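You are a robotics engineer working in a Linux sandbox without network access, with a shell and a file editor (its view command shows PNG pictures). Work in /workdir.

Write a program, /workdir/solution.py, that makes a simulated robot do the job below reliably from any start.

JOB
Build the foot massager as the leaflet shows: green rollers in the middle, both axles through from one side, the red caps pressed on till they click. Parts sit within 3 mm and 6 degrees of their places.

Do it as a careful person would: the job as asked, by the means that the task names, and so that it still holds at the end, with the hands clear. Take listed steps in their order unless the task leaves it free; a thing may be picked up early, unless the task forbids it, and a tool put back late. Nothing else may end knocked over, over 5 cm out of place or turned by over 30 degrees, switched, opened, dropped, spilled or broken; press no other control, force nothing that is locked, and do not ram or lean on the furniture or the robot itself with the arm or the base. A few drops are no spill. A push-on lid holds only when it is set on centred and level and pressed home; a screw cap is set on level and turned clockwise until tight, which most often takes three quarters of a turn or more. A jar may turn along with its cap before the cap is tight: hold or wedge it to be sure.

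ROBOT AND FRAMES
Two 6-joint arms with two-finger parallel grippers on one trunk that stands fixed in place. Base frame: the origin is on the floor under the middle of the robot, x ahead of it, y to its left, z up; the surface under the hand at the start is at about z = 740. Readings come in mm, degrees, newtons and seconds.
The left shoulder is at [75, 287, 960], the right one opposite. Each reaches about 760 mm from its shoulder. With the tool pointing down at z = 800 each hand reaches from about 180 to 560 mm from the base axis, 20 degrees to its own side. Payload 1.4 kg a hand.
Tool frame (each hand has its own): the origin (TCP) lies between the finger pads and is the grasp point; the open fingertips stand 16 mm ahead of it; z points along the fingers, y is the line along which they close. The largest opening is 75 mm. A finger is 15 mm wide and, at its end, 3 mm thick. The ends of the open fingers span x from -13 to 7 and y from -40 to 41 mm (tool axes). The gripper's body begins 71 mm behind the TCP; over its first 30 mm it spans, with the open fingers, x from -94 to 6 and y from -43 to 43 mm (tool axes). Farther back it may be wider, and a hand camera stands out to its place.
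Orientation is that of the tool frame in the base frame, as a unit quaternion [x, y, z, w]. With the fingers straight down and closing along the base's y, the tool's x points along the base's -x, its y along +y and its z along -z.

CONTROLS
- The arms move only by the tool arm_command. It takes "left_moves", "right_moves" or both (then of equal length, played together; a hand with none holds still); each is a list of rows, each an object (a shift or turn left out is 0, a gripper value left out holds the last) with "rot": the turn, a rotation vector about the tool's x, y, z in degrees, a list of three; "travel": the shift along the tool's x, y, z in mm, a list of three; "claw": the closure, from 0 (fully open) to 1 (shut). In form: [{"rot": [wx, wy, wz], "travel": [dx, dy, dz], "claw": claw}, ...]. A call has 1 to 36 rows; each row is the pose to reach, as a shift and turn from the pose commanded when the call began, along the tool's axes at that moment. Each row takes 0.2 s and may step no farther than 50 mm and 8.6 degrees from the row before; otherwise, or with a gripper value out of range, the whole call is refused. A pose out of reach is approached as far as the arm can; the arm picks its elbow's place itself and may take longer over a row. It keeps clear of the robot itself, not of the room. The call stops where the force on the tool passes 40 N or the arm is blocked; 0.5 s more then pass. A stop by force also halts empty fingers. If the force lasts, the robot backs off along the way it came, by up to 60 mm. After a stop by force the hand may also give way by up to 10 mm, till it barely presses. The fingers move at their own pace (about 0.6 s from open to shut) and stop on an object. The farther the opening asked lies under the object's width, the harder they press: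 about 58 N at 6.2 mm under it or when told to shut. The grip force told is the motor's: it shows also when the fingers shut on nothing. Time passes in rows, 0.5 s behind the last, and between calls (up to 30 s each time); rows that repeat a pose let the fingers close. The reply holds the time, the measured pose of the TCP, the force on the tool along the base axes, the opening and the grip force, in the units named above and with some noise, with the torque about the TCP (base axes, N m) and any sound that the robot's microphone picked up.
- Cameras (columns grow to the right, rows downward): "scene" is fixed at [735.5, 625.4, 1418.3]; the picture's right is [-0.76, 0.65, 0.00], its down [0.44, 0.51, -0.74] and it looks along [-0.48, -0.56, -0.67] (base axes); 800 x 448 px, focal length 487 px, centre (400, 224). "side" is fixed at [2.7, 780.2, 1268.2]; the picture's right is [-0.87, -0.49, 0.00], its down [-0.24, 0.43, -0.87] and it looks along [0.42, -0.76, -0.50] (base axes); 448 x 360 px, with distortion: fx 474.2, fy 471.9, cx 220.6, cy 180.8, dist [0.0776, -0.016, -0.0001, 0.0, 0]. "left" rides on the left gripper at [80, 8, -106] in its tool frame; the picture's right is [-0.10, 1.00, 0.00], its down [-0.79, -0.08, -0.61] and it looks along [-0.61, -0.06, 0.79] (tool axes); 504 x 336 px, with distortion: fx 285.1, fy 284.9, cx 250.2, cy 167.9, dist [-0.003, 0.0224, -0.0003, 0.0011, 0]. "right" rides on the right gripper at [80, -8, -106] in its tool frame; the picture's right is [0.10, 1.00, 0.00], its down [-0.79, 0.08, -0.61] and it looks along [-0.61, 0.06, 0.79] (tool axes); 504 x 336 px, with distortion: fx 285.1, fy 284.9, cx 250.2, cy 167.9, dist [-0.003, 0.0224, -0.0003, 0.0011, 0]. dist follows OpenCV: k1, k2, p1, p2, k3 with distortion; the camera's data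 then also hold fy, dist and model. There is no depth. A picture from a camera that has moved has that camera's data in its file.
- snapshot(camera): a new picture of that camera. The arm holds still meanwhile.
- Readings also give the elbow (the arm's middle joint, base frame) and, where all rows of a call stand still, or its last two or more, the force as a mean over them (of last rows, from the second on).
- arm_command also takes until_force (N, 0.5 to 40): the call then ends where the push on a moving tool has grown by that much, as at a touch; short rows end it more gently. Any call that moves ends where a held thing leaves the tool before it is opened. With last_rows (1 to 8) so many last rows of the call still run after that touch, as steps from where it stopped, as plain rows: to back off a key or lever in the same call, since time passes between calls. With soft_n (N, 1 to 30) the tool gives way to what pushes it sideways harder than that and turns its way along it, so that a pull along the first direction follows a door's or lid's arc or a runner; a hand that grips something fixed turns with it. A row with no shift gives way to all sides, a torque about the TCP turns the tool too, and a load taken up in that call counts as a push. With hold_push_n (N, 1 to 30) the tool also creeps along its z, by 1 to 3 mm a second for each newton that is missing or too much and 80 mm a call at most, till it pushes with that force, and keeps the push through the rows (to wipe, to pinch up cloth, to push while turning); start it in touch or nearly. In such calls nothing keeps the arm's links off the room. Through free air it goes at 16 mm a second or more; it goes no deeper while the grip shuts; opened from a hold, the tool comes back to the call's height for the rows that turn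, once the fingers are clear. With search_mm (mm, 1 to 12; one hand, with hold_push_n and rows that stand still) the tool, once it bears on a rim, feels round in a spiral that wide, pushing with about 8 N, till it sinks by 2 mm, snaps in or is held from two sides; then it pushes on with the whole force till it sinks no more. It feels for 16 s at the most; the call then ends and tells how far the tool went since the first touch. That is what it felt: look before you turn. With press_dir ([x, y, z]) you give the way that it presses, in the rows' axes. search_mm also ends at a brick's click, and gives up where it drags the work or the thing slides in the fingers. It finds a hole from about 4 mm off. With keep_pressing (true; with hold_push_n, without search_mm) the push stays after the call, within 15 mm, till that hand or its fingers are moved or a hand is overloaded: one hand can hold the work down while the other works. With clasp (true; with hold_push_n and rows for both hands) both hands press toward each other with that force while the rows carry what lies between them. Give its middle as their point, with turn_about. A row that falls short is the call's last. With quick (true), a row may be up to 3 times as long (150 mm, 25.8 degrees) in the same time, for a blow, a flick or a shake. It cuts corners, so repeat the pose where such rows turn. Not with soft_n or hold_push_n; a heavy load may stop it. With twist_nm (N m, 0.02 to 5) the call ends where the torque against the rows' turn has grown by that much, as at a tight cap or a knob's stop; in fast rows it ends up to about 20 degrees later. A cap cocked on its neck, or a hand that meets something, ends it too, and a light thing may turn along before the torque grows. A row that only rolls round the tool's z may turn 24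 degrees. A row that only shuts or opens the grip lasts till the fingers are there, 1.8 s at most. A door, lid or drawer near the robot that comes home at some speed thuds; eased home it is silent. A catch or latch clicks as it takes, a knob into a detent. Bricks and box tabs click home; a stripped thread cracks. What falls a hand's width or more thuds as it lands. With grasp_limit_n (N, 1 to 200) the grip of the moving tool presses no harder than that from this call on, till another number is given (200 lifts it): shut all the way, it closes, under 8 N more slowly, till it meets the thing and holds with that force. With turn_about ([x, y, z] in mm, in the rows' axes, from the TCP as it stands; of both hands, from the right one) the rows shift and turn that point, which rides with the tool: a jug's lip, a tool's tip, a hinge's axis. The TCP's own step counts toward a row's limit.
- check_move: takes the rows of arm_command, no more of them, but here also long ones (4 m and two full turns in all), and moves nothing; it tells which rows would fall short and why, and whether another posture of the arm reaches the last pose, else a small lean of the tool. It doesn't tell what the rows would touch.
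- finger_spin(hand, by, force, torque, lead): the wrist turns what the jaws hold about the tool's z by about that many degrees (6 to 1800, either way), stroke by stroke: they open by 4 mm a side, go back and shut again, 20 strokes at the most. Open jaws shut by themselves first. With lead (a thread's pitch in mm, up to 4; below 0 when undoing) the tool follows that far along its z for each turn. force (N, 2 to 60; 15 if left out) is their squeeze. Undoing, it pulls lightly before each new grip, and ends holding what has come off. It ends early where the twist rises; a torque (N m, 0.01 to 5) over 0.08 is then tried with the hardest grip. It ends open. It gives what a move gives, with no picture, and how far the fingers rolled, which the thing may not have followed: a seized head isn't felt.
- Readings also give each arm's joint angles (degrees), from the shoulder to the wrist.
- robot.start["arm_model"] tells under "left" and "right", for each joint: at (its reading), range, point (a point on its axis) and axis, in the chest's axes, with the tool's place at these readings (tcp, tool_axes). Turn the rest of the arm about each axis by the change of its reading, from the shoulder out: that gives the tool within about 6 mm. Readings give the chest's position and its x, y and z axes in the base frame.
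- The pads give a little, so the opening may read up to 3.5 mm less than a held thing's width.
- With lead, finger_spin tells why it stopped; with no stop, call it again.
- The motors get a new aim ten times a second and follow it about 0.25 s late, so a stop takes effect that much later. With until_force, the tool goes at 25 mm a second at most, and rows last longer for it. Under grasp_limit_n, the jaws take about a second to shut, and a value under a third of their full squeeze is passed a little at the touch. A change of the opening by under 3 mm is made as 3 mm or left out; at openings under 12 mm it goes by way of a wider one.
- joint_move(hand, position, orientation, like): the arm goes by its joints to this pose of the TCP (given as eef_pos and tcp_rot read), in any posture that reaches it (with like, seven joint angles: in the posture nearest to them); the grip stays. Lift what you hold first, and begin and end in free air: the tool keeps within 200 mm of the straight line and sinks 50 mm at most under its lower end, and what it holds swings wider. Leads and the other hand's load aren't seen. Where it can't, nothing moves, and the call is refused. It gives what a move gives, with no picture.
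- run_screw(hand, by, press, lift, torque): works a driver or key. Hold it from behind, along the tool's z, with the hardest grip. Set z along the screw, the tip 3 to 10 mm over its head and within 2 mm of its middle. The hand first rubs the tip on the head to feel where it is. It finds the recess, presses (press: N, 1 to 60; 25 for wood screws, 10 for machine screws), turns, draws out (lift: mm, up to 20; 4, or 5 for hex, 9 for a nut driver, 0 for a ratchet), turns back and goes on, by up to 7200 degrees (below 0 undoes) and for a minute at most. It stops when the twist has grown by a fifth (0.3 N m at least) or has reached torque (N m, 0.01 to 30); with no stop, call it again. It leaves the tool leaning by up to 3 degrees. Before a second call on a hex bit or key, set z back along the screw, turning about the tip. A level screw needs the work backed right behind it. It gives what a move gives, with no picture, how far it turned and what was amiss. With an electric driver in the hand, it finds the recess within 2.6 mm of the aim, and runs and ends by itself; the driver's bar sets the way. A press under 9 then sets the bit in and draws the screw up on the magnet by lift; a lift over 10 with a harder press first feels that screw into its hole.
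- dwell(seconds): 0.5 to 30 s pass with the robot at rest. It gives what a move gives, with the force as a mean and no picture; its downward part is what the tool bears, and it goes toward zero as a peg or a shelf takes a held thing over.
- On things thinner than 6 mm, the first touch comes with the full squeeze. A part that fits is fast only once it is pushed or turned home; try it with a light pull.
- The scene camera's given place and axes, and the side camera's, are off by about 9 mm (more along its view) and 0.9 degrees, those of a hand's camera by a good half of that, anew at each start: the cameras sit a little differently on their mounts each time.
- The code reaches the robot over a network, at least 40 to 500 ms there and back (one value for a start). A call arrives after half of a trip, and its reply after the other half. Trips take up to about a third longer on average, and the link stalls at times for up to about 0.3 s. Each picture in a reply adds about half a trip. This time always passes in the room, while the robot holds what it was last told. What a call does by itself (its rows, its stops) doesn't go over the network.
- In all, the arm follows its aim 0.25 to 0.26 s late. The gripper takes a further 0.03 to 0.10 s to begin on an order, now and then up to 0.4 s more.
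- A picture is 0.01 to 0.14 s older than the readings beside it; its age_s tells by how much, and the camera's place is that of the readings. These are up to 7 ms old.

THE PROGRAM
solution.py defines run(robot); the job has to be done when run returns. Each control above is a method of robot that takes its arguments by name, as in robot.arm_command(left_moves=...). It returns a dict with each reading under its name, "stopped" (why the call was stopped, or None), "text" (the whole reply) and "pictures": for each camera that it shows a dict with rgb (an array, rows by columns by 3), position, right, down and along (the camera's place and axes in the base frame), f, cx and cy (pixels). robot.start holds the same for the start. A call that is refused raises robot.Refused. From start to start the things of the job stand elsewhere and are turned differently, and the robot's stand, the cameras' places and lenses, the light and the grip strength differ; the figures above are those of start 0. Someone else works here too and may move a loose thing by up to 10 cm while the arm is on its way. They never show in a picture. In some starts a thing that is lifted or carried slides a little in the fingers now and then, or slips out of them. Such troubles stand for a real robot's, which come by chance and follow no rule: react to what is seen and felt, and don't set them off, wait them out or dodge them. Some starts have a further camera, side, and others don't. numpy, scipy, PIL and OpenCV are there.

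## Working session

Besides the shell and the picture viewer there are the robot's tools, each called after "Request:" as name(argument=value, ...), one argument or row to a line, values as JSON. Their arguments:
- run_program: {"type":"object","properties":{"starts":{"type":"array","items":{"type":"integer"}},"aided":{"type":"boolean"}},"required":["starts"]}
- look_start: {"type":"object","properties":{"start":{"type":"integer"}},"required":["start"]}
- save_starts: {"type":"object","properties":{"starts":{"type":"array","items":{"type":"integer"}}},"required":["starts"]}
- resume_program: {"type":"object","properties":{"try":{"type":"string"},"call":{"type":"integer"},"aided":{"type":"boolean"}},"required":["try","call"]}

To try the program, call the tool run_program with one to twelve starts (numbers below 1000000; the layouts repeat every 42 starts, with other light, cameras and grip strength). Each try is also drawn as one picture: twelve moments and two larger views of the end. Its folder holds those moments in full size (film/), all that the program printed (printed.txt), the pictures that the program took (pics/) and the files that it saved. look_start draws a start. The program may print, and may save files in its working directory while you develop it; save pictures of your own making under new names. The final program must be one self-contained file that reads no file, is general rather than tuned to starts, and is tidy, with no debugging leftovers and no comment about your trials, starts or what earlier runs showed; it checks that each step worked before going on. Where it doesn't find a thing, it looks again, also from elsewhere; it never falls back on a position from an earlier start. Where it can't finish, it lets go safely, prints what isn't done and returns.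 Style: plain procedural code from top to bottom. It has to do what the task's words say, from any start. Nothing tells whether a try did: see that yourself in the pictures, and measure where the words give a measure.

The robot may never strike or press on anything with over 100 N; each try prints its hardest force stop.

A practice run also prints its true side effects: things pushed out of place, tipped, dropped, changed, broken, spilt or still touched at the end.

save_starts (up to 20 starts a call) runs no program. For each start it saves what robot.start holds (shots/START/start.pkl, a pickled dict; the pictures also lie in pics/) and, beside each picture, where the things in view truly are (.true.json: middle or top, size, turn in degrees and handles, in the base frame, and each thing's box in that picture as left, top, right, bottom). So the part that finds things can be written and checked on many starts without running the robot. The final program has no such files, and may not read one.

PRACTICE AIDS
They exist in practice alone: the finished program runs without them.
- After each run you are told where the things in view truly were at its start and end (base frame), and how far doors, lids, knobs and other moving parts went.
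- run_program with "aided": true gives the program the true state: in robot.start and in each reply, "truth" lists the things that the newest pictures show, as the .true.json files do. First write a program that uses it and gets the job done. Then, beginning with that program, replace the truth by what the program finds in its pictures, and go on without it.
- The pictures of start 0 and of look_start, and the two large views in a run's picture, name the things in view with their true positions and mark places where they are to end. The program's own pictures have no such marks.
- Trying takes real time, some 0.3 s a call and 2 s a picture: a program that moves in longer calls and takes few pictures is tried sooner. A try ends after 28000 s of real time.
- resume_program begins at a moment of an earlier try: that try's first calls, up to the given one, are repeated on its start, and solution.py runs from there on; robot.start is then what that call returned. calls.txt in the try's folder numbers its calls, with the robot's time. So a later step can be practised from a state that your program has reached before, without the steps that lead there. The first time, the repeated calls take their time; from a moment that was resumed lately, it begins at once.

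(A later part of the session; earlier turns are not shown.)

```bash
cd /workdir && ls && ls src dev runs && wc -l src/*.py dev/*.py && cat build.py && cat src/a_geom.py
```

```text
build.py
dev
pics
runs
shots
solution.py
src
start0
tab.py
v
dev:
_all.py
b_vision_old.py
base0.py
cal18.pkl
cal25.pkl
cal33.pkl
calall.pkl
devkit.py
e1.py
e2.py
e3.py
e4.py
e5.py
kin0.py
lib.py
m1.py
mont.py
sight.pkl
t1.pkl
t1.py
t10.py
t11.py
t12.py
t13.py
t14.py
t15.py
t16.py
t17.py
t18.py
t19.py
t2.py
t20.py
t21.py
t3.py
t4.py
t5.py
t6.py
t7.py
t8.py
t9.py
v25.pkl
vis0.py

runs:
004_start3
005_start27
006_start27
007_start18
007_start25
007_start33
008_start25
008_start33
009_start0
010_start0
010_start2
010_start20

src:
a_geom.py
b_shapes.py
c_vision.py
d_calibration.py
e_motion.py
f_survey.py
   203 src/a_geom.py
    79 src/b_shapes.py
   218 src/c_vision.py
    71 src/d_calibration.py
   180 src/e_motion.py
   118 src/f_survey.py
   926 dev/_all.py
   180 dev/b_vision_old.py
    48 dev/base0.py
    57 dev/devkit.py
    18 dev/e1.py
    30 dev/e2.py
    22 dev/e3.py
    26 dev/e4.py
    13 dev/e5.py
    51 dev/kin0.py
    20 dev/lib.py
    21 dev/m1.py
    18 dev/mont.py
    31 dev/t1.py
     9 dev/t10.py
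     9 dev/t11.py
    48 dev/t12.py
    14 dev/t13.py
    12 dev/t14.py
    19 dev/t15.py
    26 dev/t16.py
    27 dev/t17.py
    37 dev/t18.py
    21 dev/t19.py
    16 dev/t2.py
    36 dev/t20.py
    18 dev/t21.py
    33 dev/t3.py
    27 dev/t4.py
    27 dev/t5.py
    19 dev/t6.py
    23 dev/t7.py
    12 dev/t8.py
    15 dev/t9.py
    98 dev/vis0.py
  2876 total
"""build.py final | dev [extra.py]"""
import sys,glob,re
src=''.join(open(f).read() for f in sorted(glob.glob('/workdir/src/*.py')))
if sys.argv[1]=='final':
    src=''.join(l for l in src.splitlines(True) if not l.rstrip().endswith('#D')).rstrip()+'\n'
else:
    src+=open('/workdir/dev/devkit.py').read()
    src+=open('/workdir/dev/'+(sys.argv[2] if len(sys.argv)>2 else 'main.py')).read()
compile(src,'solution.py','exec')
open('/workdir/solution.py','w').write(src)
print(len(src.splitlines()),'lines')
"""Assemble the foot massager with two soft arms, guided by the hand cameras.

Lengths are in mm and angles in degrees. Poses are 4x4 matrices in the base frame, and
every part has its axis along its own x.
"""
import itertools

import cv2
import numpy as np
from numpy.linalg import inv, norm
from scipy import ndimage
from scipy.spatial import ConvexHull
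from scipy.spatial.transform import Rotation

HANDS = ("left", "right")
SIDE = {"left": 1, "right": -1}
OTHER = {"left": "right", "right": "left"}
JOINTS = [0, 1, 3, 4, 5, 6]
RAD = np.pi / 180

arms = {}       # per hand: model, readings, commanded pose and calibration
world = {}      # the robot and what is known of the table and the things on it


class Mishap(Exception):
    """A step went wrong."""


# ---------------------------------------------------------------- poses

def pose(rotation=np.eye(3), position=(0, 0, 0)):
    m = np.eye(4)
    m[:3, :3] = rotation
    m[:3, 3] = position
    return m


def shift(x=0.0, y=0.0, z=0.0):
    return pose(position=(x, y, z))


def turn(x=0.0, y=0.0, z=0.0):
    return pose(cv2.Rodrigues(np.array([x, y, z], float) * RAD)[0])


def to_pose(step):
    """Pose from a shift and a rotation vector."""
    return pose(turn(*step[3:])[:3, :3], step[:3])


def to_step(m):
    return np.r_[m[:3, 3], Rotation.from_matrix(m[:3, :3]).as_rotvec(degrees=True)]


def apply(m, points):
    return np.asarray(points, float) @ m[:3, :3].T + m[:3, 3]


def flat(x, y, z, yaw):
    return shift(x, y, z) @ turn(z=yaw)


def yaw_of(m):
    return np.arctan2(m[1, 0], m[0, 0]) / RAD


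def wrap(angle, period=360):
    return (angle + period / 2) % period - period / 2


def between(a, b, share):
    step = to_step(inv(a) @ b)
    return a @ to_pose(step * share)


def gap_between(a, b):
    """Distance and angle from one pose to another."""
    step = to_step(inv(a) @ b)
    return norm(step[:3]), norm(step[3:])


def downward(heading=0.0, pitch=0.0, lean=0.0):
    """Fingers down, camera looking along heading; pitch tips the fingers that way."""
    return turn(z=heading) @ turn(x=lean) @ turn(y=-pitch) @ turn(y=180)


# ---------------------------------------------------------------- kinematics

BACKLASH = 0.16     # of the first joint, either way


def cross_matrix(v):
    return np.array([[0, -v[2], v[1]], [v[2], 0, -v[0]], [-v[1], v[0], 0]])


def set_up_arm(hand, start):
    model = start["arm_model"][hand]
    chest = np.array(start["chest position"], float)
    axes = np.array(model["axis"], float)[JOINTS]
    axes /= norm(axes, axis=1, keepdims=True)
    points = np.array(model["point"], float)[JOINTS] + chest
    twists = np.zeros((6, 4, 4))
    for twist, axis, point in zip(twists, axes, points):
        twist[:3, :3] = cross_matrix(axis)
        twist[:3, 3] = np.cross(point, axis)
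    home = pose(Rotation.from_matrix(np.array(model["tool_axes"]).T).as_matrix(),
                np.array(model["tcp"]) + chest)
    arms[hand] = dict(axes=axes, points=points, twists=twists, squares=twists @ twists, home=home,
                      at=np.array(model["at"], float)[JOINTS],
                      limits=np.array(model["range"], float)[JOINTS],
                      mount=inv(home) @ given_camera(start["pictures"][hand]), command=home,
                      zero=np.zeros(6), mount_error=np.zeros(6), base_error=np.zeros(6), base=np.eye(4),
                      droop=np.zeros(6), play=np.zeros(6), claw=0.0, held=None, parked=False)
    arms[hand]["q"] = arms[hand]["at"].copy()


def given_camera(picture):
    axes = np.array([picture["right"], picture["down"], picture["along"]], float).T
    return pose(Rotation.from_matrix(axes).as_matrix(), picture["position"])


def chain(hand, q, base=np.eye(4)):
    """Tool pose at the joint angles q, with each joint's axis and a point on it."""
    arm = arms[hand]
    angle = ((q - arm["at"]) * RAD)[:, None, None]
    links = np.eye(4) + np.sin(angle) * arm["twists"] + (1 - np.cos(angle)) * arm["squares"]
    links[0] = base @ links[0]
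    for i in range(1, 6):
        links[i] = links[i - 1] @ links[i]
    axes = np.einsum("nij,nj->ni", links[:, :3, :3], arm["axes"])
    points = np.einsum("nij,nj->ni", links[:, :3, :3], arm["points"]) + links[:, :3, 3]
    return links[5] @ arm["home"], axes, points


def forward(hand, q):
    return chain(hand, q)[0]


def jacobian(axes, points, at):
    """Shift of the point `at` and turn, per degree of each joint."""
    return np.vstack([np.cross(axes, at - points).T * RAD, axes.T])


def inverse(hand, goal, seed):
    """Joint angles near seed that give the pose, or None."""
    q = np.array(seed, float)
    for _ in range(25):
        now, axes, points = chain(hand, q)
        error = np.r_[goal[:3, 3] - now[:3, 3],
                      cv2.Rodrigues(goal[:3, :3] @ now[:3, :3].T)[0].ravel() / RAD]
        if abs(error).max() < 0.01:
            return q
        step = np.linalg.lstsq(jacobian(axes, points, now[:3, 3]), error, rcond=1e-5)[0]
        q += step / max(1, abs(step).max() / 25)
    return None


def joints_for(hand, goal, seed=None):
    """Joint readings at which the tool truly has this pose, or None if out of reach."""
    arm = arms[hand]
    goal = inv(arm["base"]) @ goal
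    if seed is None:
        way = goal[:3, 3] - arm["points"][0]
        swing = np.arctan2(way[1], way[0]) / RAD
        heading = np.arctan2(-goal[0, 1], goal[1, 1]) / RAD
        seed = np.array([swing * arm["axes"][0, 2], 35, 90, 55, 90,
                         wrap(heading - swing) * np.sign(arm["axes"][5, 2])])
    q = inverse(hand, goal, seed + arm["zero"])
    if q is None or joint_room(hand, q - arm["zero"]) < 2.5:
        return None
    return q - arm["zero"]


def joint_room(hand, q):
    """Degrees to the nearest joint stop or to a stretched elbow."""
    limits = arms[hand]["limits"]
    return min((q - limits[:, 0]).min(), (limits[:, 1] - q).min(), q[2] - 15)


def tool(hand, q=None):
    """Where the tool truly is."""
    arm = arms[hand]
    return arm["base"] @ forward(hand, (arm["q"] if q is None else q) + arm["zero"])


def mount(hand):
    return arms[hand]["mount"] @ to_pose(arms[hand]["mount_error"])


def note(reply):
    """Keep the readings of a reply."""
    for hand in HANDS:
        arm = arms[hand]
        told = np.array(reply[hand + "_joint angles"], float)[JOINTS]
        read = pose(Rotation.from_quat(reply[hand + "_tcp_rot"]).as_matrix(), reply[hand + "_eef_pos"])
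        q = inverse(hand, read, told)
        q = told if q is None or abs(q - told).max() > 1 else q
        arm["play"][0] = np.clip(arm["q"][0] - q[0], -BACKLASH, BACKLASH)
        arm["q"] = q + arm["play"]
        arm["gap"] = reply[hand + "_finger_gap"]
    return reply
```

```bash
cd /workdir && cat src/b_shapes.py src/c_vision.py
```

```text
# ---------------------------------------------------------------- shapes

DARK, TABLE, GREY, WOOD, BROWN, RED, GREEN = range(7)

TABLE_Z = 740.0
CHEEK_IN, CHEEK_OUT, CHEEK_TOP = 62.0, 76.0, 54.0    # the frame, from its middle on the table
ROW, BORE = 33.0, 36.0                               # the axle holes, sideways and upward
ROLLER_RADIUS, ROLLER_LENGTH = 22.0, 39.0
KNOB = 11.0                                          # radius of a cap and of an axle's head
CAP_LENGTH = 21.0
HEAD_LENGTH, SHAFT_LENGTH = 20.0, 168.0              # an axle's origin is under its head


def solid(points):
    """A convex body as its corners and its face planes."""
    hull = ConvexHull(np.array(points, float))
    return hull.points[hull.vertices], np.unique(hull.equations.round(4), axis=0)


def box(xs, ys, zs):
    return solid(list(itertools.product(xs, ys, zs)))


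def lathe(*profile):
    """A convex body turned about x from pairs of x and radius."""
    angles = np.arange(0, 360, 15) * RAD
    return solid([(x, r * np.cos(a), r * np.sin(a)) for x, r in profile for a in angles])


def cheek(side):
    profile = ((68.6, 3.0), (68.6, 39.8), (65.1, 47.9), (55.7, 52.7))
    ball = [1.3 * np.array(way) / norm(way) for way in itertools.product((-1, 0, 1), repeat=3) if any(way)]
    return solid([np.array([side * x, s * y, z]) + way for x in (CHEEK_IN + 1.3, CHEEK_OUT - 1.3)
                  for y, z in profile for s in (1, -1) for way in ball])


def make_shape(solids, inside, outside, rough):
    """Convex bodies with the colours within and around them and the scatter of their edges in pixels."""
    return dict(solids=solids, inside=inside, outside=outside, rough=rough)


FLOOR = box((-CHEEK_IN, CHEEK_IN), (-68.2, 68.2), (3.8, 7.4))
SLATS = solid([(x, s * y, z) for x in (-CHEEK_IN, CHEEK_IN) for s in (1, -1) for y, z in ((52, 21.4), (55, 17))])
FRAME = make_shape([cheek(1), cheek(-1), FLOOR, SLATS], [WOOD], [TABLE], 0.4)
CHEEKS = dict(FRAME, solids=FRAME["solids"][:2])

FINGER_WAIST = [(5.4, 7.5, -11.5), (5.4, 1.2, -11.5), (-42.2, 1.7, -24.5)]
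FINGER = [solid(FINGER_WAIST + [(-7.0, -0.2, 14.2), (4.2, 0.3, 16.5), (5.2, 2.7, 16.0)]),
          solid(FINGER_WAIST + [(5.7, 22.2, -47.3), (7, 24, -67), (5.5, 2.5, -67), (-80, 4, -67)])]
PALM = make_shape([box((-94, 7), (-62, 62), (-130, -63))], [], [], 0)

SHAPES = {
    "brown": make_shape([lathe((-19.4, 19), (-16, 20.6), (16, 20.6), (19.4, 19))],
                        [BROWN], [TABLE, GREY, WOOD, RED, GREEN], 1.2),
    "green": make_shape([lathe((-19.4, 20), (19.4, 20))], [GREEN], [TABLE, GREY, WOOD, BROWN, RED], 1.0),
    "cap": make_shape([lathe((-10.2, 8.2), (-7.7, 10.7), (10.2, 10.7))], [RED], [TABLE, GREY, WOOD, BROWN, GREEN], 0.5),
    "axle": make_shape([lathe((-HEAD_LENGTH, 8.2), (-17.5, 10.7), (0, 10.7)),
                        lathe((0, 3.9), (SHAFT_LENGTH - 7, 3.7), (SHAFT_LENGTH, 1.3))],
                       [GREY, DARK], [TABLE, WOOD, BROWN, RED, GREEN], 0.5)}


def fingers(gap):
    """Both fingers at an opening, in the tool's frame."""
    solids = [solid((corners + [0, gap / 2, 0]) * [1, s, 1]) for corners, _ in FINGER for s in (1, -1)]
    return make_shape(solids, [GREY, DARK], [TABLE, WOOD, BROWN, RED, GREEN], 0.4)


def hand_points(gap):
    """Points on the fingers, the palm and the camera, in the tool's frame."""
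    points = []
    for z in (16, 12, 6, 0, -7, -14, -22, -32, -44, -56):
        slant = np.interp(z, [-67, -24.5, 14.2, 16], [-80, -42, -7, -3])
        thick = np.interp(z, [-67, -47, -11.5, 16], [24, 22, 7.5, 3])
        points += [(x, s * (gap / 2 + y), z) for x in np.linspace(slant, 5.5, 5) for y in (0, thick) for s in (1, -1)]
    points += itertools.product((-94, -44, 7), (-62, 0, 62), (-63, -130))
    points += itertools.product((65, 108), (-32, 32), (-135, -90))
    return np.array(points, float)


# ---------------------------------------------------------------- pictures

def prepare(hand, given):
    """Balance a picture on the blue of the table and sort its pixels by colour."""
    arm = arms[hand]
    rgb = np.asarray(given["rgb"], np.float32)
    smooth = cv2.GaussianBlur(rgb, (0, 0), 0.9) + 2
    red, blue = np.log(smooth[..., 0] / smooth[..., 1]), np.log(smooth[..., 2] / smooth[..., 1])
    lit = smooth[..., 1] > 45
    if "cast" in arm:
        table = lit & (np.hypot(red - arm["cast"][0], blue - arm["cast"][1]) < 0.08)
    else:
        table = lit & (blue - red > np.percentile((blue - red)[lit], 96) - 0.1)
    if "cast" not in arm or table.mean() > 0.15:
        found = np.array([np.median(red[table]), np.median(blue[table]), np.median(smooth[..., 1][table])])
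        arm["cast"] = 0.7 * arm.get("cast", found) + 0.3 * found
    red_cast, blue_cast = arm["cast"][0] + 0.19, arm["cast"][1] - 0.18
    red, blue = red - red_cast, blue - blue_cast
    label = np.full(red.shape, GREY, np.uint8)
    label[(blue - red > 0.2) & (blue > 0.05)] = TABLE
    label[(red - blue > 0.3) & (red > 0.05)] = WOOD
    label[(red > 0.12 - 0.52 * blue) & (red > 0.24) & (blue < -0.05)] = BROWN
    label[red > 0.58 - 0.25 * blue] = RED
    label[(red < -0.16) & (blue < -0.22)] = GREEN
    label[smooth.max(axis=2) < 18] = DARK
    q = inverse(hand, given_camera(given) @ inv(arm["mount"]), arm["q"])
    return aim(dict(hand=hand, label=label, q=arm["q"] if q is None else q + arm["play"],
                    fingers=fingers(arm["gap"]),
                    rgb=rgb * np.exp([-red_cast, 0, -blue_cast]).astype(np.float32),
                    light=smooth[..., 1] / np.float32(arm["cast"][2]),
                    focus=np.array([given["f"], given.get("fy", given["f"])]),
                    centre=np.array([given["cx"], given["cy"]]), dist=np.array(given.get("dist", np.zeros(5)))))


def aim(view):
    """Work out from the present calibration where a picture was taken."""
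    view["tool"] = tool(view["hand"], view["q"])
    view["camera"] = view["tool"] @ mount(view["hand"])
    view["eye"] = inv(view["camera"])
    return view


def mask_gripper(view):
    """Mark the hand's own fingers, whose glossy faces mirror the table."""
    own = area(view, view["tool"], view["fingers"]) | area(view, view["tool"], PALM)
    view["label"][(cv2.erode(own, np.ones((3, 3), np.uint8)) > 0) & (view["label"] == TABLE)] = GREY
    view["gripper"] = cv2.dilate(own, np.ones((9, 9), np.uint8)) > 0
    return view


def snap(hand):
    return mask_gripper(prepare(hand, world["robot"].snapshot(camera=hand)["pictures"][hand]))


def pixels(view, points):
    points = apply(view["eye"], points)
    depth = np.maximum(points[..., 2], 5.0)
    x, y = points[..., 0] / depth, points[..., 1] / depth
    k1, k2, p1, p2, k3 = view["dist"]
    r = np.minimum(x * x + y * y, 1.5)
    scale = 1 + r * (k1 + r * (k2 + r * k3))
    return np.stack([x * scale + 2 * p1 * x * y + p2 * (r + 2 * x * x),
                     y * scale + p1 * (r + 2 * y * y) + 2 * p2 * x * y], -1) * view["focus"] + view["centre"]


def lookup(image, uv, outside=0):
    """Values of an image at the nearest pixels."""
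    column, row = np.round(uv[..., 0]).astype(int), np.round(uv[..., 1]).astype(int)
    inside = (column >= 0) & (column < image.shape[1]) & (row >= 0) & (row < image.shape[0])
    return np.where(inside, image[row * inside, column * inside], outside)


def area(view, place, shape):
    """The pixels that a shape covers."""
    covered = np.zeros(view["label"].shape, np.uint8)
    for corners, _ in shape["solids"]:
        uv = np.round(np.clip(pixels(view, apply(place, corners)), -9999, 9999)).astype(np.int32)
        cv2.fillConvexPoly(covered, cv2.convexHull(uv), 1)
    return covered


def hidden(view, points, blockers):
    """Which points lie behind one of the posed shapes."""
    behind = np.zeros(len(points), bool)
    for place, shape in blockers:
        origin = apply(inv(place), view["camera"][:3, 3])
        rays = apply(inv(place), points) - origin
        for _, planes in shape["solids"]:
            rate = rays @ planes[:, :3].T + 1e-9
            crossing = (1.2 - planes[:, :3] @ origin - planes[:, 3]) / rate
            behind |= np.where(rate < 0, crossing, 0).max(1) < np.where(rate > 0, crossing, 1).min(1)
    return behind


# ---------------------------------------------------------------- fitting outlines

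NUDGES = np.array([to_pose(0.01 * row) for row in np.vstack([np.zeros(6), np.eye(6)])])
VIEW_ERROR = np.diag(np.square([0.7, 0.7, 0.7, 0.15, 0.15, 0.15]))


def outline(view, place, shape, blockers=()):
    """The visible points of a shape's outline, in its own frame, with their normals in the picture."""
    hulls = []
    for corners, _ in shape["solids"]:
        uv = pixels(view, apply(place, corners))
        order = cv2.convexHull(uv.astype(np.float32), returnPoints=False)[:, 0]
        edge = np.roll(uv[order], -1, 0) - uv[order]
        length = np.maximum(norm(edge, axis=1), 1e-6)
        hulls.append((corners[order], uv[order], length, edge[:, ::-1] * [1, -1] / length[:, None]))
    points, normals = [], []
    for i, (corners, _, length, normal) in enumerate(hulls):
        ends = np.cumsum(length)
        along = np.arange(0, ends[-1], max(3.0, ends[-1] / 400))
        k = np.searchsorted(ends, along)
        share = ((ends[k] - along) / length[k])[:, None]
        point = corners[k] * share + np.roll(corners, -1, 0)[k] * (1 - share)
        beyond = pixels(view, apply(place, point)) + 2 * normal[k]
        keep = np.ones(len(k), bool)
        for j, (_, uv, _, out) in enumerate(hulls):
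            if j != i:
                keep &= (beyond @ out.T - (uv * out).sum(1)).max(1) > 1
        points.append(point[keep])
        normals.append(normal[k][keep])
    points, normals = np.concatenate(points), np.concatenate(normals)
    placed = apply(place, points)
    keep = ~hidden(view, placed, blockers) & (lookup(view["light"], pixels(view, placed)) > 0)
    return points[keep], normals[keep]


def find_edges(view, uv, normals, shape, reach):
    """Along each normal, the offset of the nearest change from an inside to an outside colour."""
    steps = np.arange(-reach - 4, reach + 4.1, 0.5)
    lines = (uv[:, None] + steps[:, None] * normals[:, None]).astype(np.float32)
    label = lookup(view["label"], lines, 255)
    count = len(steps) - 16
    within, without = np.isin(label, shape["inside"]), np.isin(label, shape["outside"])
    votes = np.minimum(sum(within[:, i:i + count].astype(int) for i in range(1, 6)),
                       sum(without[:, i:i + count].astype(int) for i in range(11, 16)))
    sharp = sum(within[:, i:i + count].astype(int) + without[:, 16 - i:16 - i + count] for i in range(1, 8))
    score = np.where(votes >= 4, sharp - 4 * abs(steps[8:-8]) / reach, -9)
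    best = score.argmax(1)
    rows = np.arange(len(uv))
    colour = cv2.remap(view["rgb"], lines[..., 0], lines[..., 1], cv2.INTER_LINEAR)
    window = colour[rows[:, None], best[:, None] + np.arange(2, 15)]
    window = window - 0.85 * window.mean(2, keepdims=True)
    first, last = window[:, :2].mean(1, keepdims=True), window[:, -2:].mean(1, keepdims=True)
    share = ((window - last) * (first - last)).sum(2) / (((first - last) ** 2).sum(2) + 1e-6)
    offset = steps[best + 3] - 0.25 + 0.5 * np.clip(share[:, 1:-1], -0.2, 1.2).sum(1)
    return np.where(score[rows, best] > -9, offset, np.nan)


def gripper_of(view):
    return [(view["tool"], view["fingers"]), (view["tool"], PALM)]


def fit(view, place, shape, spread, reaches, blockers=None):
    """Move a shape until its outline lies on the picture's edges.

    spread says how far it may move along and about its own axes, reaches how many pixels away
    edges are sought in each round. Gives the pose, the number of outline points that lie on an
    edge, their share of the visible outline and the pose's information matrix.
    """
    blockers = gripper_of(view) if blockers is None else blockers
    prior, stiff = place, np.diag(1 / np.square(spread))
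    for reach in reaches:
        points, normals = outline(view, place, shape, blockers)
        uv = pixels(view, apply(place, points))
        offset = find_edges(view, uv, normals, shape, reach) if len(points) else np.array([])
        seen = ~np.isnan(offset)
        if seen.sum() < 6:
            return dict(place=prior, agree=0, share=0.0, information=np.zeros((6, 6)))
        points, normals = points[seen], normals[seen]
        target = (uv[seen] * normals).sum(1) + offset[seen]
        scale = max(shape["rough"], reach / 5)
        for _ in range(4):
            nudged = place @ NUDGES
            now = (pixels(view, points @ nudged[:, :3, :3].transpose(0, 2, 1) + nudged[:, None, :3, 3]) * normals).sum(2)
            slope, error = (now[1:] - now[0]) / 0.01, target - now[0]
            weight = 1 / (1 + (error / scale) ** 2) / (2.5 * scale) ** 2
            information = (slope * weight) @ slope.T
            pull = slope @ (error * weight) - stiff @ to_step(inv(prior) @ place)
            place = place @ to_pose(np.linalg.solve(information + stiff, pull))
    agree = int((abs(error) < 2 * scale).sum())
    return dict(place=place, agree=agree, share=agree / len(seen), information=information)


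def fuse(place, spread, fits):
    """Join fits that began at the same pose, allowing for an error in each camera's place."""
    stiff = np.diag(1 / np.square(spread))
    total, pull = stiff.copy(), np.zeros(6)
    for found in fits:
        soften = inv(np.eye(6) + found["information"] @ VIEW_ERROR)
        total += soften @ found["information"]
        pull += soften @ (found["information"] + stiff) @ to_step(inv(place) @ found["place"])
    return place @ to_pose(np.linalg.solve(total, pull))


def slide(view, place, shape, reach):
    """Shift a shape, at its height, to where it covers its own colour best. Also gives a score."""
    body = area(view, place, shape)
    if body.sum() < 20:
        return place, -np.inf
    rim = cv2.dilate(body, np.ones((11, 11), np.uint8)) - body
    x, y, width, height = cv2.boundingRect(body + rim)
    own = (np.isin(view["label"], shape["inside"]) & ~view["gripper"]).astype(np.float32)
    foreign = (np.isin(view["label"], shape["outside"]) & ~view["gripper"]).astype(np.float32)
    score = 0
    for image, stencil in ((0.5 * own - foreign, body), (0.5 * (foreign - own), rim)):
        image = np.pad(image, reach)[y:y + height + 2 * reach, x:x + width + 2 * reach]
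        score = score + cv2.matchTemplate(image, stencil[y:y + height, x:x + width].astype(np.float32), cv2.TM_CCORR)
    row, column = np.unravel_index(score.argmax(), score.shape)
    ray = apply(view["eye"], place[:3, 3])
    ray[:2] += (np.array([column, row]) - reach) / view["focus"] * ray[2]
    ray = view["camera"][:3, :3] @ ray
    origin = view["camera"][:3, 3]
    return pose(place[:3, :3], origin + ray * (place[2, 3] - origin[2]) / ray[2]), score.max() / body.sum()
```

```bash
cd /workdir && cat src/d_calibration.py src/e_motion.py
```

```text
# ---------------------------------------------------------------- calibration

ZERO_SPREAD = np.array([1.0, 1.0, 1.0, 3.0, 3.0, 3.0])
MOUNT_SPREAD = np.array([3.5, 3.5, 6.5, 0.35, 0.35, 0.35])
BASE_SPREAD = np.array([7.0, 7.0, 3.0, 0.4, 0.5, 0.01])


def sight_fingers(view):
    """Find from the fingers' outline how the camera sits on its hand."""
    arm = arms[view["hand"]]
    found = fit(view, view["tool"], view["fingers"], [5, 5, 5, 0.5, 0.5, 0.5], [30, 20, 12, 8, 5, 3, 3, 2],
                [(view["tool"] @ shift(z=11), PALM)])
    if found["agree"] >= 60:
        arm["mount_error"] = to_step(inv(arm["mount"]) @ inv(found["place"]) @ view["camera"])
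        world["sightings"].append(dict(view=view, stand=None, seen=view["eye"] @ found["place"],
                                       information=found["information"]))
    return mask_gripper(aim(view))


def sight_frame(view, found):
    """Keep a fit of the frame for the calibration."""
    soften = inv(np.eye(6) + found["information"] @ VIEW_ERROR)
    world["sightings"].append(dict(view=view, stand=len(world["stands"]) - 1, seen=view["eye"] @ found["place"],
                                   information=soften @ found["information"]))


def on_table(x, y, yaw):
    return flat(x, y, TABLE_Z, yaw)


def calibrate():
    """Solve for each arm's joint zeros, camera mount and base, and for the places where the frame stood."""
    stands = world["stands"]
    keys = ("zero", "mount_error", "base_error")
    spread = np.r_[np.tile(np.r_[ZERO_SPREAD, MOUNT_SPREAD, BASE_SPREAD], 2), np.full(3 * len(stands), 1e3)]
    for _ in range(4):
        total = np.diag(spread ** -2.0)
        pull = -np.concatenate([arms[hand][key] for hand in HANDS for key in keys] + [np.zeros(3)] * len(stands))
        pull /= spread ** 2
        for sighting in world["sightings"]:
            view, stand = sighting["view"], sighting["stand"]
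            arm, first = arms[view["hand"]], 18 * HANDS.index(view["hand"])
            now, axes, points = chain(view["hand"], view["q"] + arm["zero"], arm["base"])
            camera = now @ mount(view["hand"])
            seen = camera @ sighting["seen"]
            slope = np.zeros((6, len(spread)))
            slope[:3, first + 6:first + 9] = camera[:3, :3]
            slope[:, first + 9:first + 12] = jacobian(camera[:3, :3].T, camera[:3, 3], seen[:3, 3])
            if stand is not None:
                slope[:, first:first + 6] = jacobian(axes, points, seen[:3, 3])
                slope[:3, first + 12:first + 15] = np.eye(3)
                slope[:, first + 15:first + 18] = jacobian(np.eye(3), points[0], seen[:3, 3])
                slope[[0, 1, 5], 36 + 3 * stand + np.arange(3)] = -1
            slope = np.kron(np.eye(2), seen[:3, :3].T) @ slope
            error = to_step(inv(seen) @ (now if stand is None else on_table(*stands[stand])))
            sighting["misfit"] = error @ sighting["information"] @ error
            weight = sighting["information"] / (1 + sighting["misfit"] / 40)
            total += slope.T @ weight @ slope
            pull += slope.T @ weight @ error
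        step = np.linalg.solve(total, pull)
        for arm, parts in zip(map(arms.get, HANDS), step[:36].reshape(2, 3, 6)):
            for key, part in zip(keys, parts):
                arm[key] += part
            arm["base"] = shift(*arm["points"][0]) @ to_pose(arm["base_error"]) @ shift(*-arm["points"][0])
        for stand, part in zip(stands, step[36:].reshape(-1, 3)):
            stand += part
    for view in world["views"]:
        aim(view)
    world["frame"] = on_table(*stands[-1])


# ---------------------------------------------------------------- moving

FRICTION = np.array([0.43, 0.8, 0.4, 0.4, 0.35, 0.38])      # degrees by which a joint trails its command
STIFFNESS = np.array([1.3, 1.25, 1.25, 0.3, 0.3, 0.3])      # N m for each further degree
CLEAR_HEIGHT = TABLE_Z + 72                                 # above everything but the leaflet


def command(aims, hold=0):
    """Play commanded joint angles, given per hand in lists of one length. False if cut short."""
    tracks = {hand: [arms[hand]["command"]] for hand in aims}
    for angles in zip(*aims.values()):
        legs = {hand: (tracks[hand][-1], forward(hand, q)) for hand, q in zip(aims, angles)}
        count = int(max(max(np.divide(gap_between(*leg), (45, 7))) for leg in legs.values())) + 1
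        for hand, leg in legs.items():
            tracks[hand] += [between(*leg, (i + 1) / count) for i in range(count)]
    tracks = {hand: track[1:] + track[-1:] * hold for hand, track in tracks.items()}
    while any(tracks.values()):
        steps = {hand: [to_step(inv(arms[hand]["command"]) @ goal) for goal in track[:36]]
                 for hand, track in tracks.items()}
        count = min(len(list(itertools.takewhile(lambda step: norm(step[3:]) < 120, each))) for each in steps.values())
        moves = {hand + "_moves": [dict(travel=step[:3].tolist(), rot=step[3:].tolist(), claw=arms[hand]["claw"])
                                   for step in each[:count]] for hand, each in steps.items()}
        reply = note(world["robot"].arm_command(**moves))
        world["heard"] += reply["text"]
        halted = reply["stopped"] or "out of reach" in reply["text"]
        if halted: say("HALT", reply["stopped"], [l for l in reply["text"].split("\n") if "reach" in l])  #D
        for hand in aims:
            arm = arms[hand]
            arm["command"] = forward(hand, arm["q"] + arm["droop"]) if halted else tracks[hand][count - 1]
            tracks[hand] = tracks[hand][count:]
        if halted:
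            return False
    return True


def led(hand, path):
    """Commands for a path of joint angles, each joint led by its friction."""
    arm = arms[hand]
    aims, way, passed = [], np.zeros(6), arm["q"].copy()
    for q in path:
        moving = abs(q - passed) > 0.08
        way[moving] = np.sign(q - passed)[moving]
        passed[moving] = q[moving]
        aims.append(q + arm["droop"] + FRICTION * way)
    return aims, way


def follow(hand, path, touching=False):
    """Go along a path of joint angles, and learn from a free move how far each joint droops."""
    arm = arms[hand]
    aims, way = led(hand, path)
    before = arm["q"]
    done = command({hand: aims}, hold=1)
    if done and not touching:
        short = path[-1] - arm["q"]
        arm["droop"] += np.where((way != 0) | (abs(arm["q"] - before) > 0.2), 0.6 * np.clip(short, -1.5, 1.5), 0)
    trace(hand, path, aims, way, before, touching)  #D
    return done


def eased(count):
    share = np.arange(1, count + 1) / count
    return share * share * (3 - 2 * share)


def line(hand, q, goal, pace):
    """Joint angles along a straight line from q to a pose, about pace mm apart."""
    start = tool(hand, q)
    path = []
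    for share in eased(int(max(np.divide(gap_between(start, goal), (pace, 4.5)))) + 2):
        q = joints_for(hand, between(start, goal, share), q)
        if q is None:
            raise Mishap("a place is out of reach")
        path.append(q)
    return path


def move(hand, goal, pace=10, touching=False):
    return follow(hand, line(hand, arms[hand]["q"], goal, pace), touching)


def miss(hand, goal, points):
    """How far the farthest of these points of the tool is from where the goal wants it."""
    return norm(apply(tool(hand), points) - apply(goal, points), axis=-1).max()


def settle(hand, goal, tolerance=1.2, points=((0, 0, 0),)):
    """Correct what friction and droop have left of a move."""
    for _ in range(6):
        if miss(hand, goal, points) < tolerance:
            break
        follow(hand, line(hand, arms[hand]["q"], goal, 10)[-1:] * 2)
    return miss(hand, goal, points)


def set_gap(hand, gap):
    arm = arms[hand]
    arm["claw"] = float(1 - gap / 75)
    note(world["robot"].arm_command(**{hand + "_moves": [dict(claw=arm["claw"])]}))


def swept(hand, gap=75):
    """Points on the hand and on what it holds, in the tool's frame."""
    held = arms[hand]["held"]
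    if held is None:
        return hand_points(gap)
    return np.vstack([hand_points(gap)] + [apply(held["grip"], corners[::3]) for corners, _ in held["shape"]["solids"]])


def aloft(points, height=CLEAR_HEIGHT):
    return points[:, 2].min() >= height and clear_of_leaflet(points)


def raised(hand, place):
    """The pose above this one at which the hand is clear of the things on the table."""
    return shift(z=max(0.0, CLEAR_HEIGHT + 6 - apply(place, swept(hand))[:, 2].min())) @ place


def swing(hand, start, end):
    """Joint angles from start to end, the shoulder drawn back on the way as far as needed."""
    points = swept(hand)
    shares = eased(int(max(abs(end - start).max() / 5, gap_between(tool(hand, start), tool(hand, end))[0] / 30)) + 2)
    floor = min(CLEAR_HEIGHT, *(apply(tool(hand, q), points)[:, 2].min() for q in (start, end))) - 6
    for back in range(0, 36, 5):
        path = [start + (end - start) * share - np.eye(6)[1] * back * np.sin(np.pi * share) for share in shares]
        if all(aloft(apply(tool(hand, q), points), floor) for q in path[1:-1]):
            return path
    raise Mishap("there is no free way for the " + hand + " hand")


def travel(hand, goal):
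    """Go up, across and down to a pose."""
    arm = arms[hand]
    path = [arm["q"]]
    up, over = raised(hand, tool(hand)), raised(hand, goal)
    if gap_between(up, tool(hand))[0] > 8:
        path += line(hand, path[-1], up, 15)
    end = joints_for(hand, over)
    if end is None:
        raise Mishap("a place is out of reach")
    path += swing(hand, path[-1], end)
    if over[2, 3] > goal[2, 3]:
        path += line(hand, end, goal, 12)
    arm["parked"] = False
    if not follow(hand, path[1:]):
        raise Mishap("the " + hand + " hand was stopped on its way")


def park(hand):
    if not arms[hand]["parked"]:
        travel(hand, shift(270, SIDE[hand] * 330, 920) @ downward())
        arms[hand]["parked"] = True


def bearing(hand, point):
    """The direction from a hand's shoulder to a point."""
    way = np.asarray(point)[:2] - arms[hand]["points"][0, :2]
    return np.arctan2(way[1], way[0]) / RAD


DETOURS = sorted(itertools.product((0, 20, -20, 45, -45), (0, 12, -12, 24, -24, 36), (0, 15, -15, 30, -30), (1, 0.85)),
                 key=lambda d: np.square([d[0] / 15, d[1] / 12, d[2] / 12, (1 - d[3]) * 10]).sum())


def look(hand, target, heading, tilt, distance, off_axis=25):
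    """A picture of a point, seen at tilt from above toward heading or as nearly so as the arm can.

    The point is seen off_axis degrees from the fingers' direction; under 35 they cannot hide it.
    """
    ray = np.array([-np.sin(off_axis * RAD), 0, np.cos(off_axis * RAD)])
    points = swept(hand)
    for swerve, tip, lean, scale in DETOURS:
        place = (shift(*target) @ downward(heading + swerve, tilt + tip - off_axis, lean)
                 @ shift(*-(mount(hand)[:3, 3] + ray * distance * scale)))
        if aloft(apply(place, points)) and joints_for(hand, place) is not None:
            travel(hand, place)
            return snap(hand)
    return None
```

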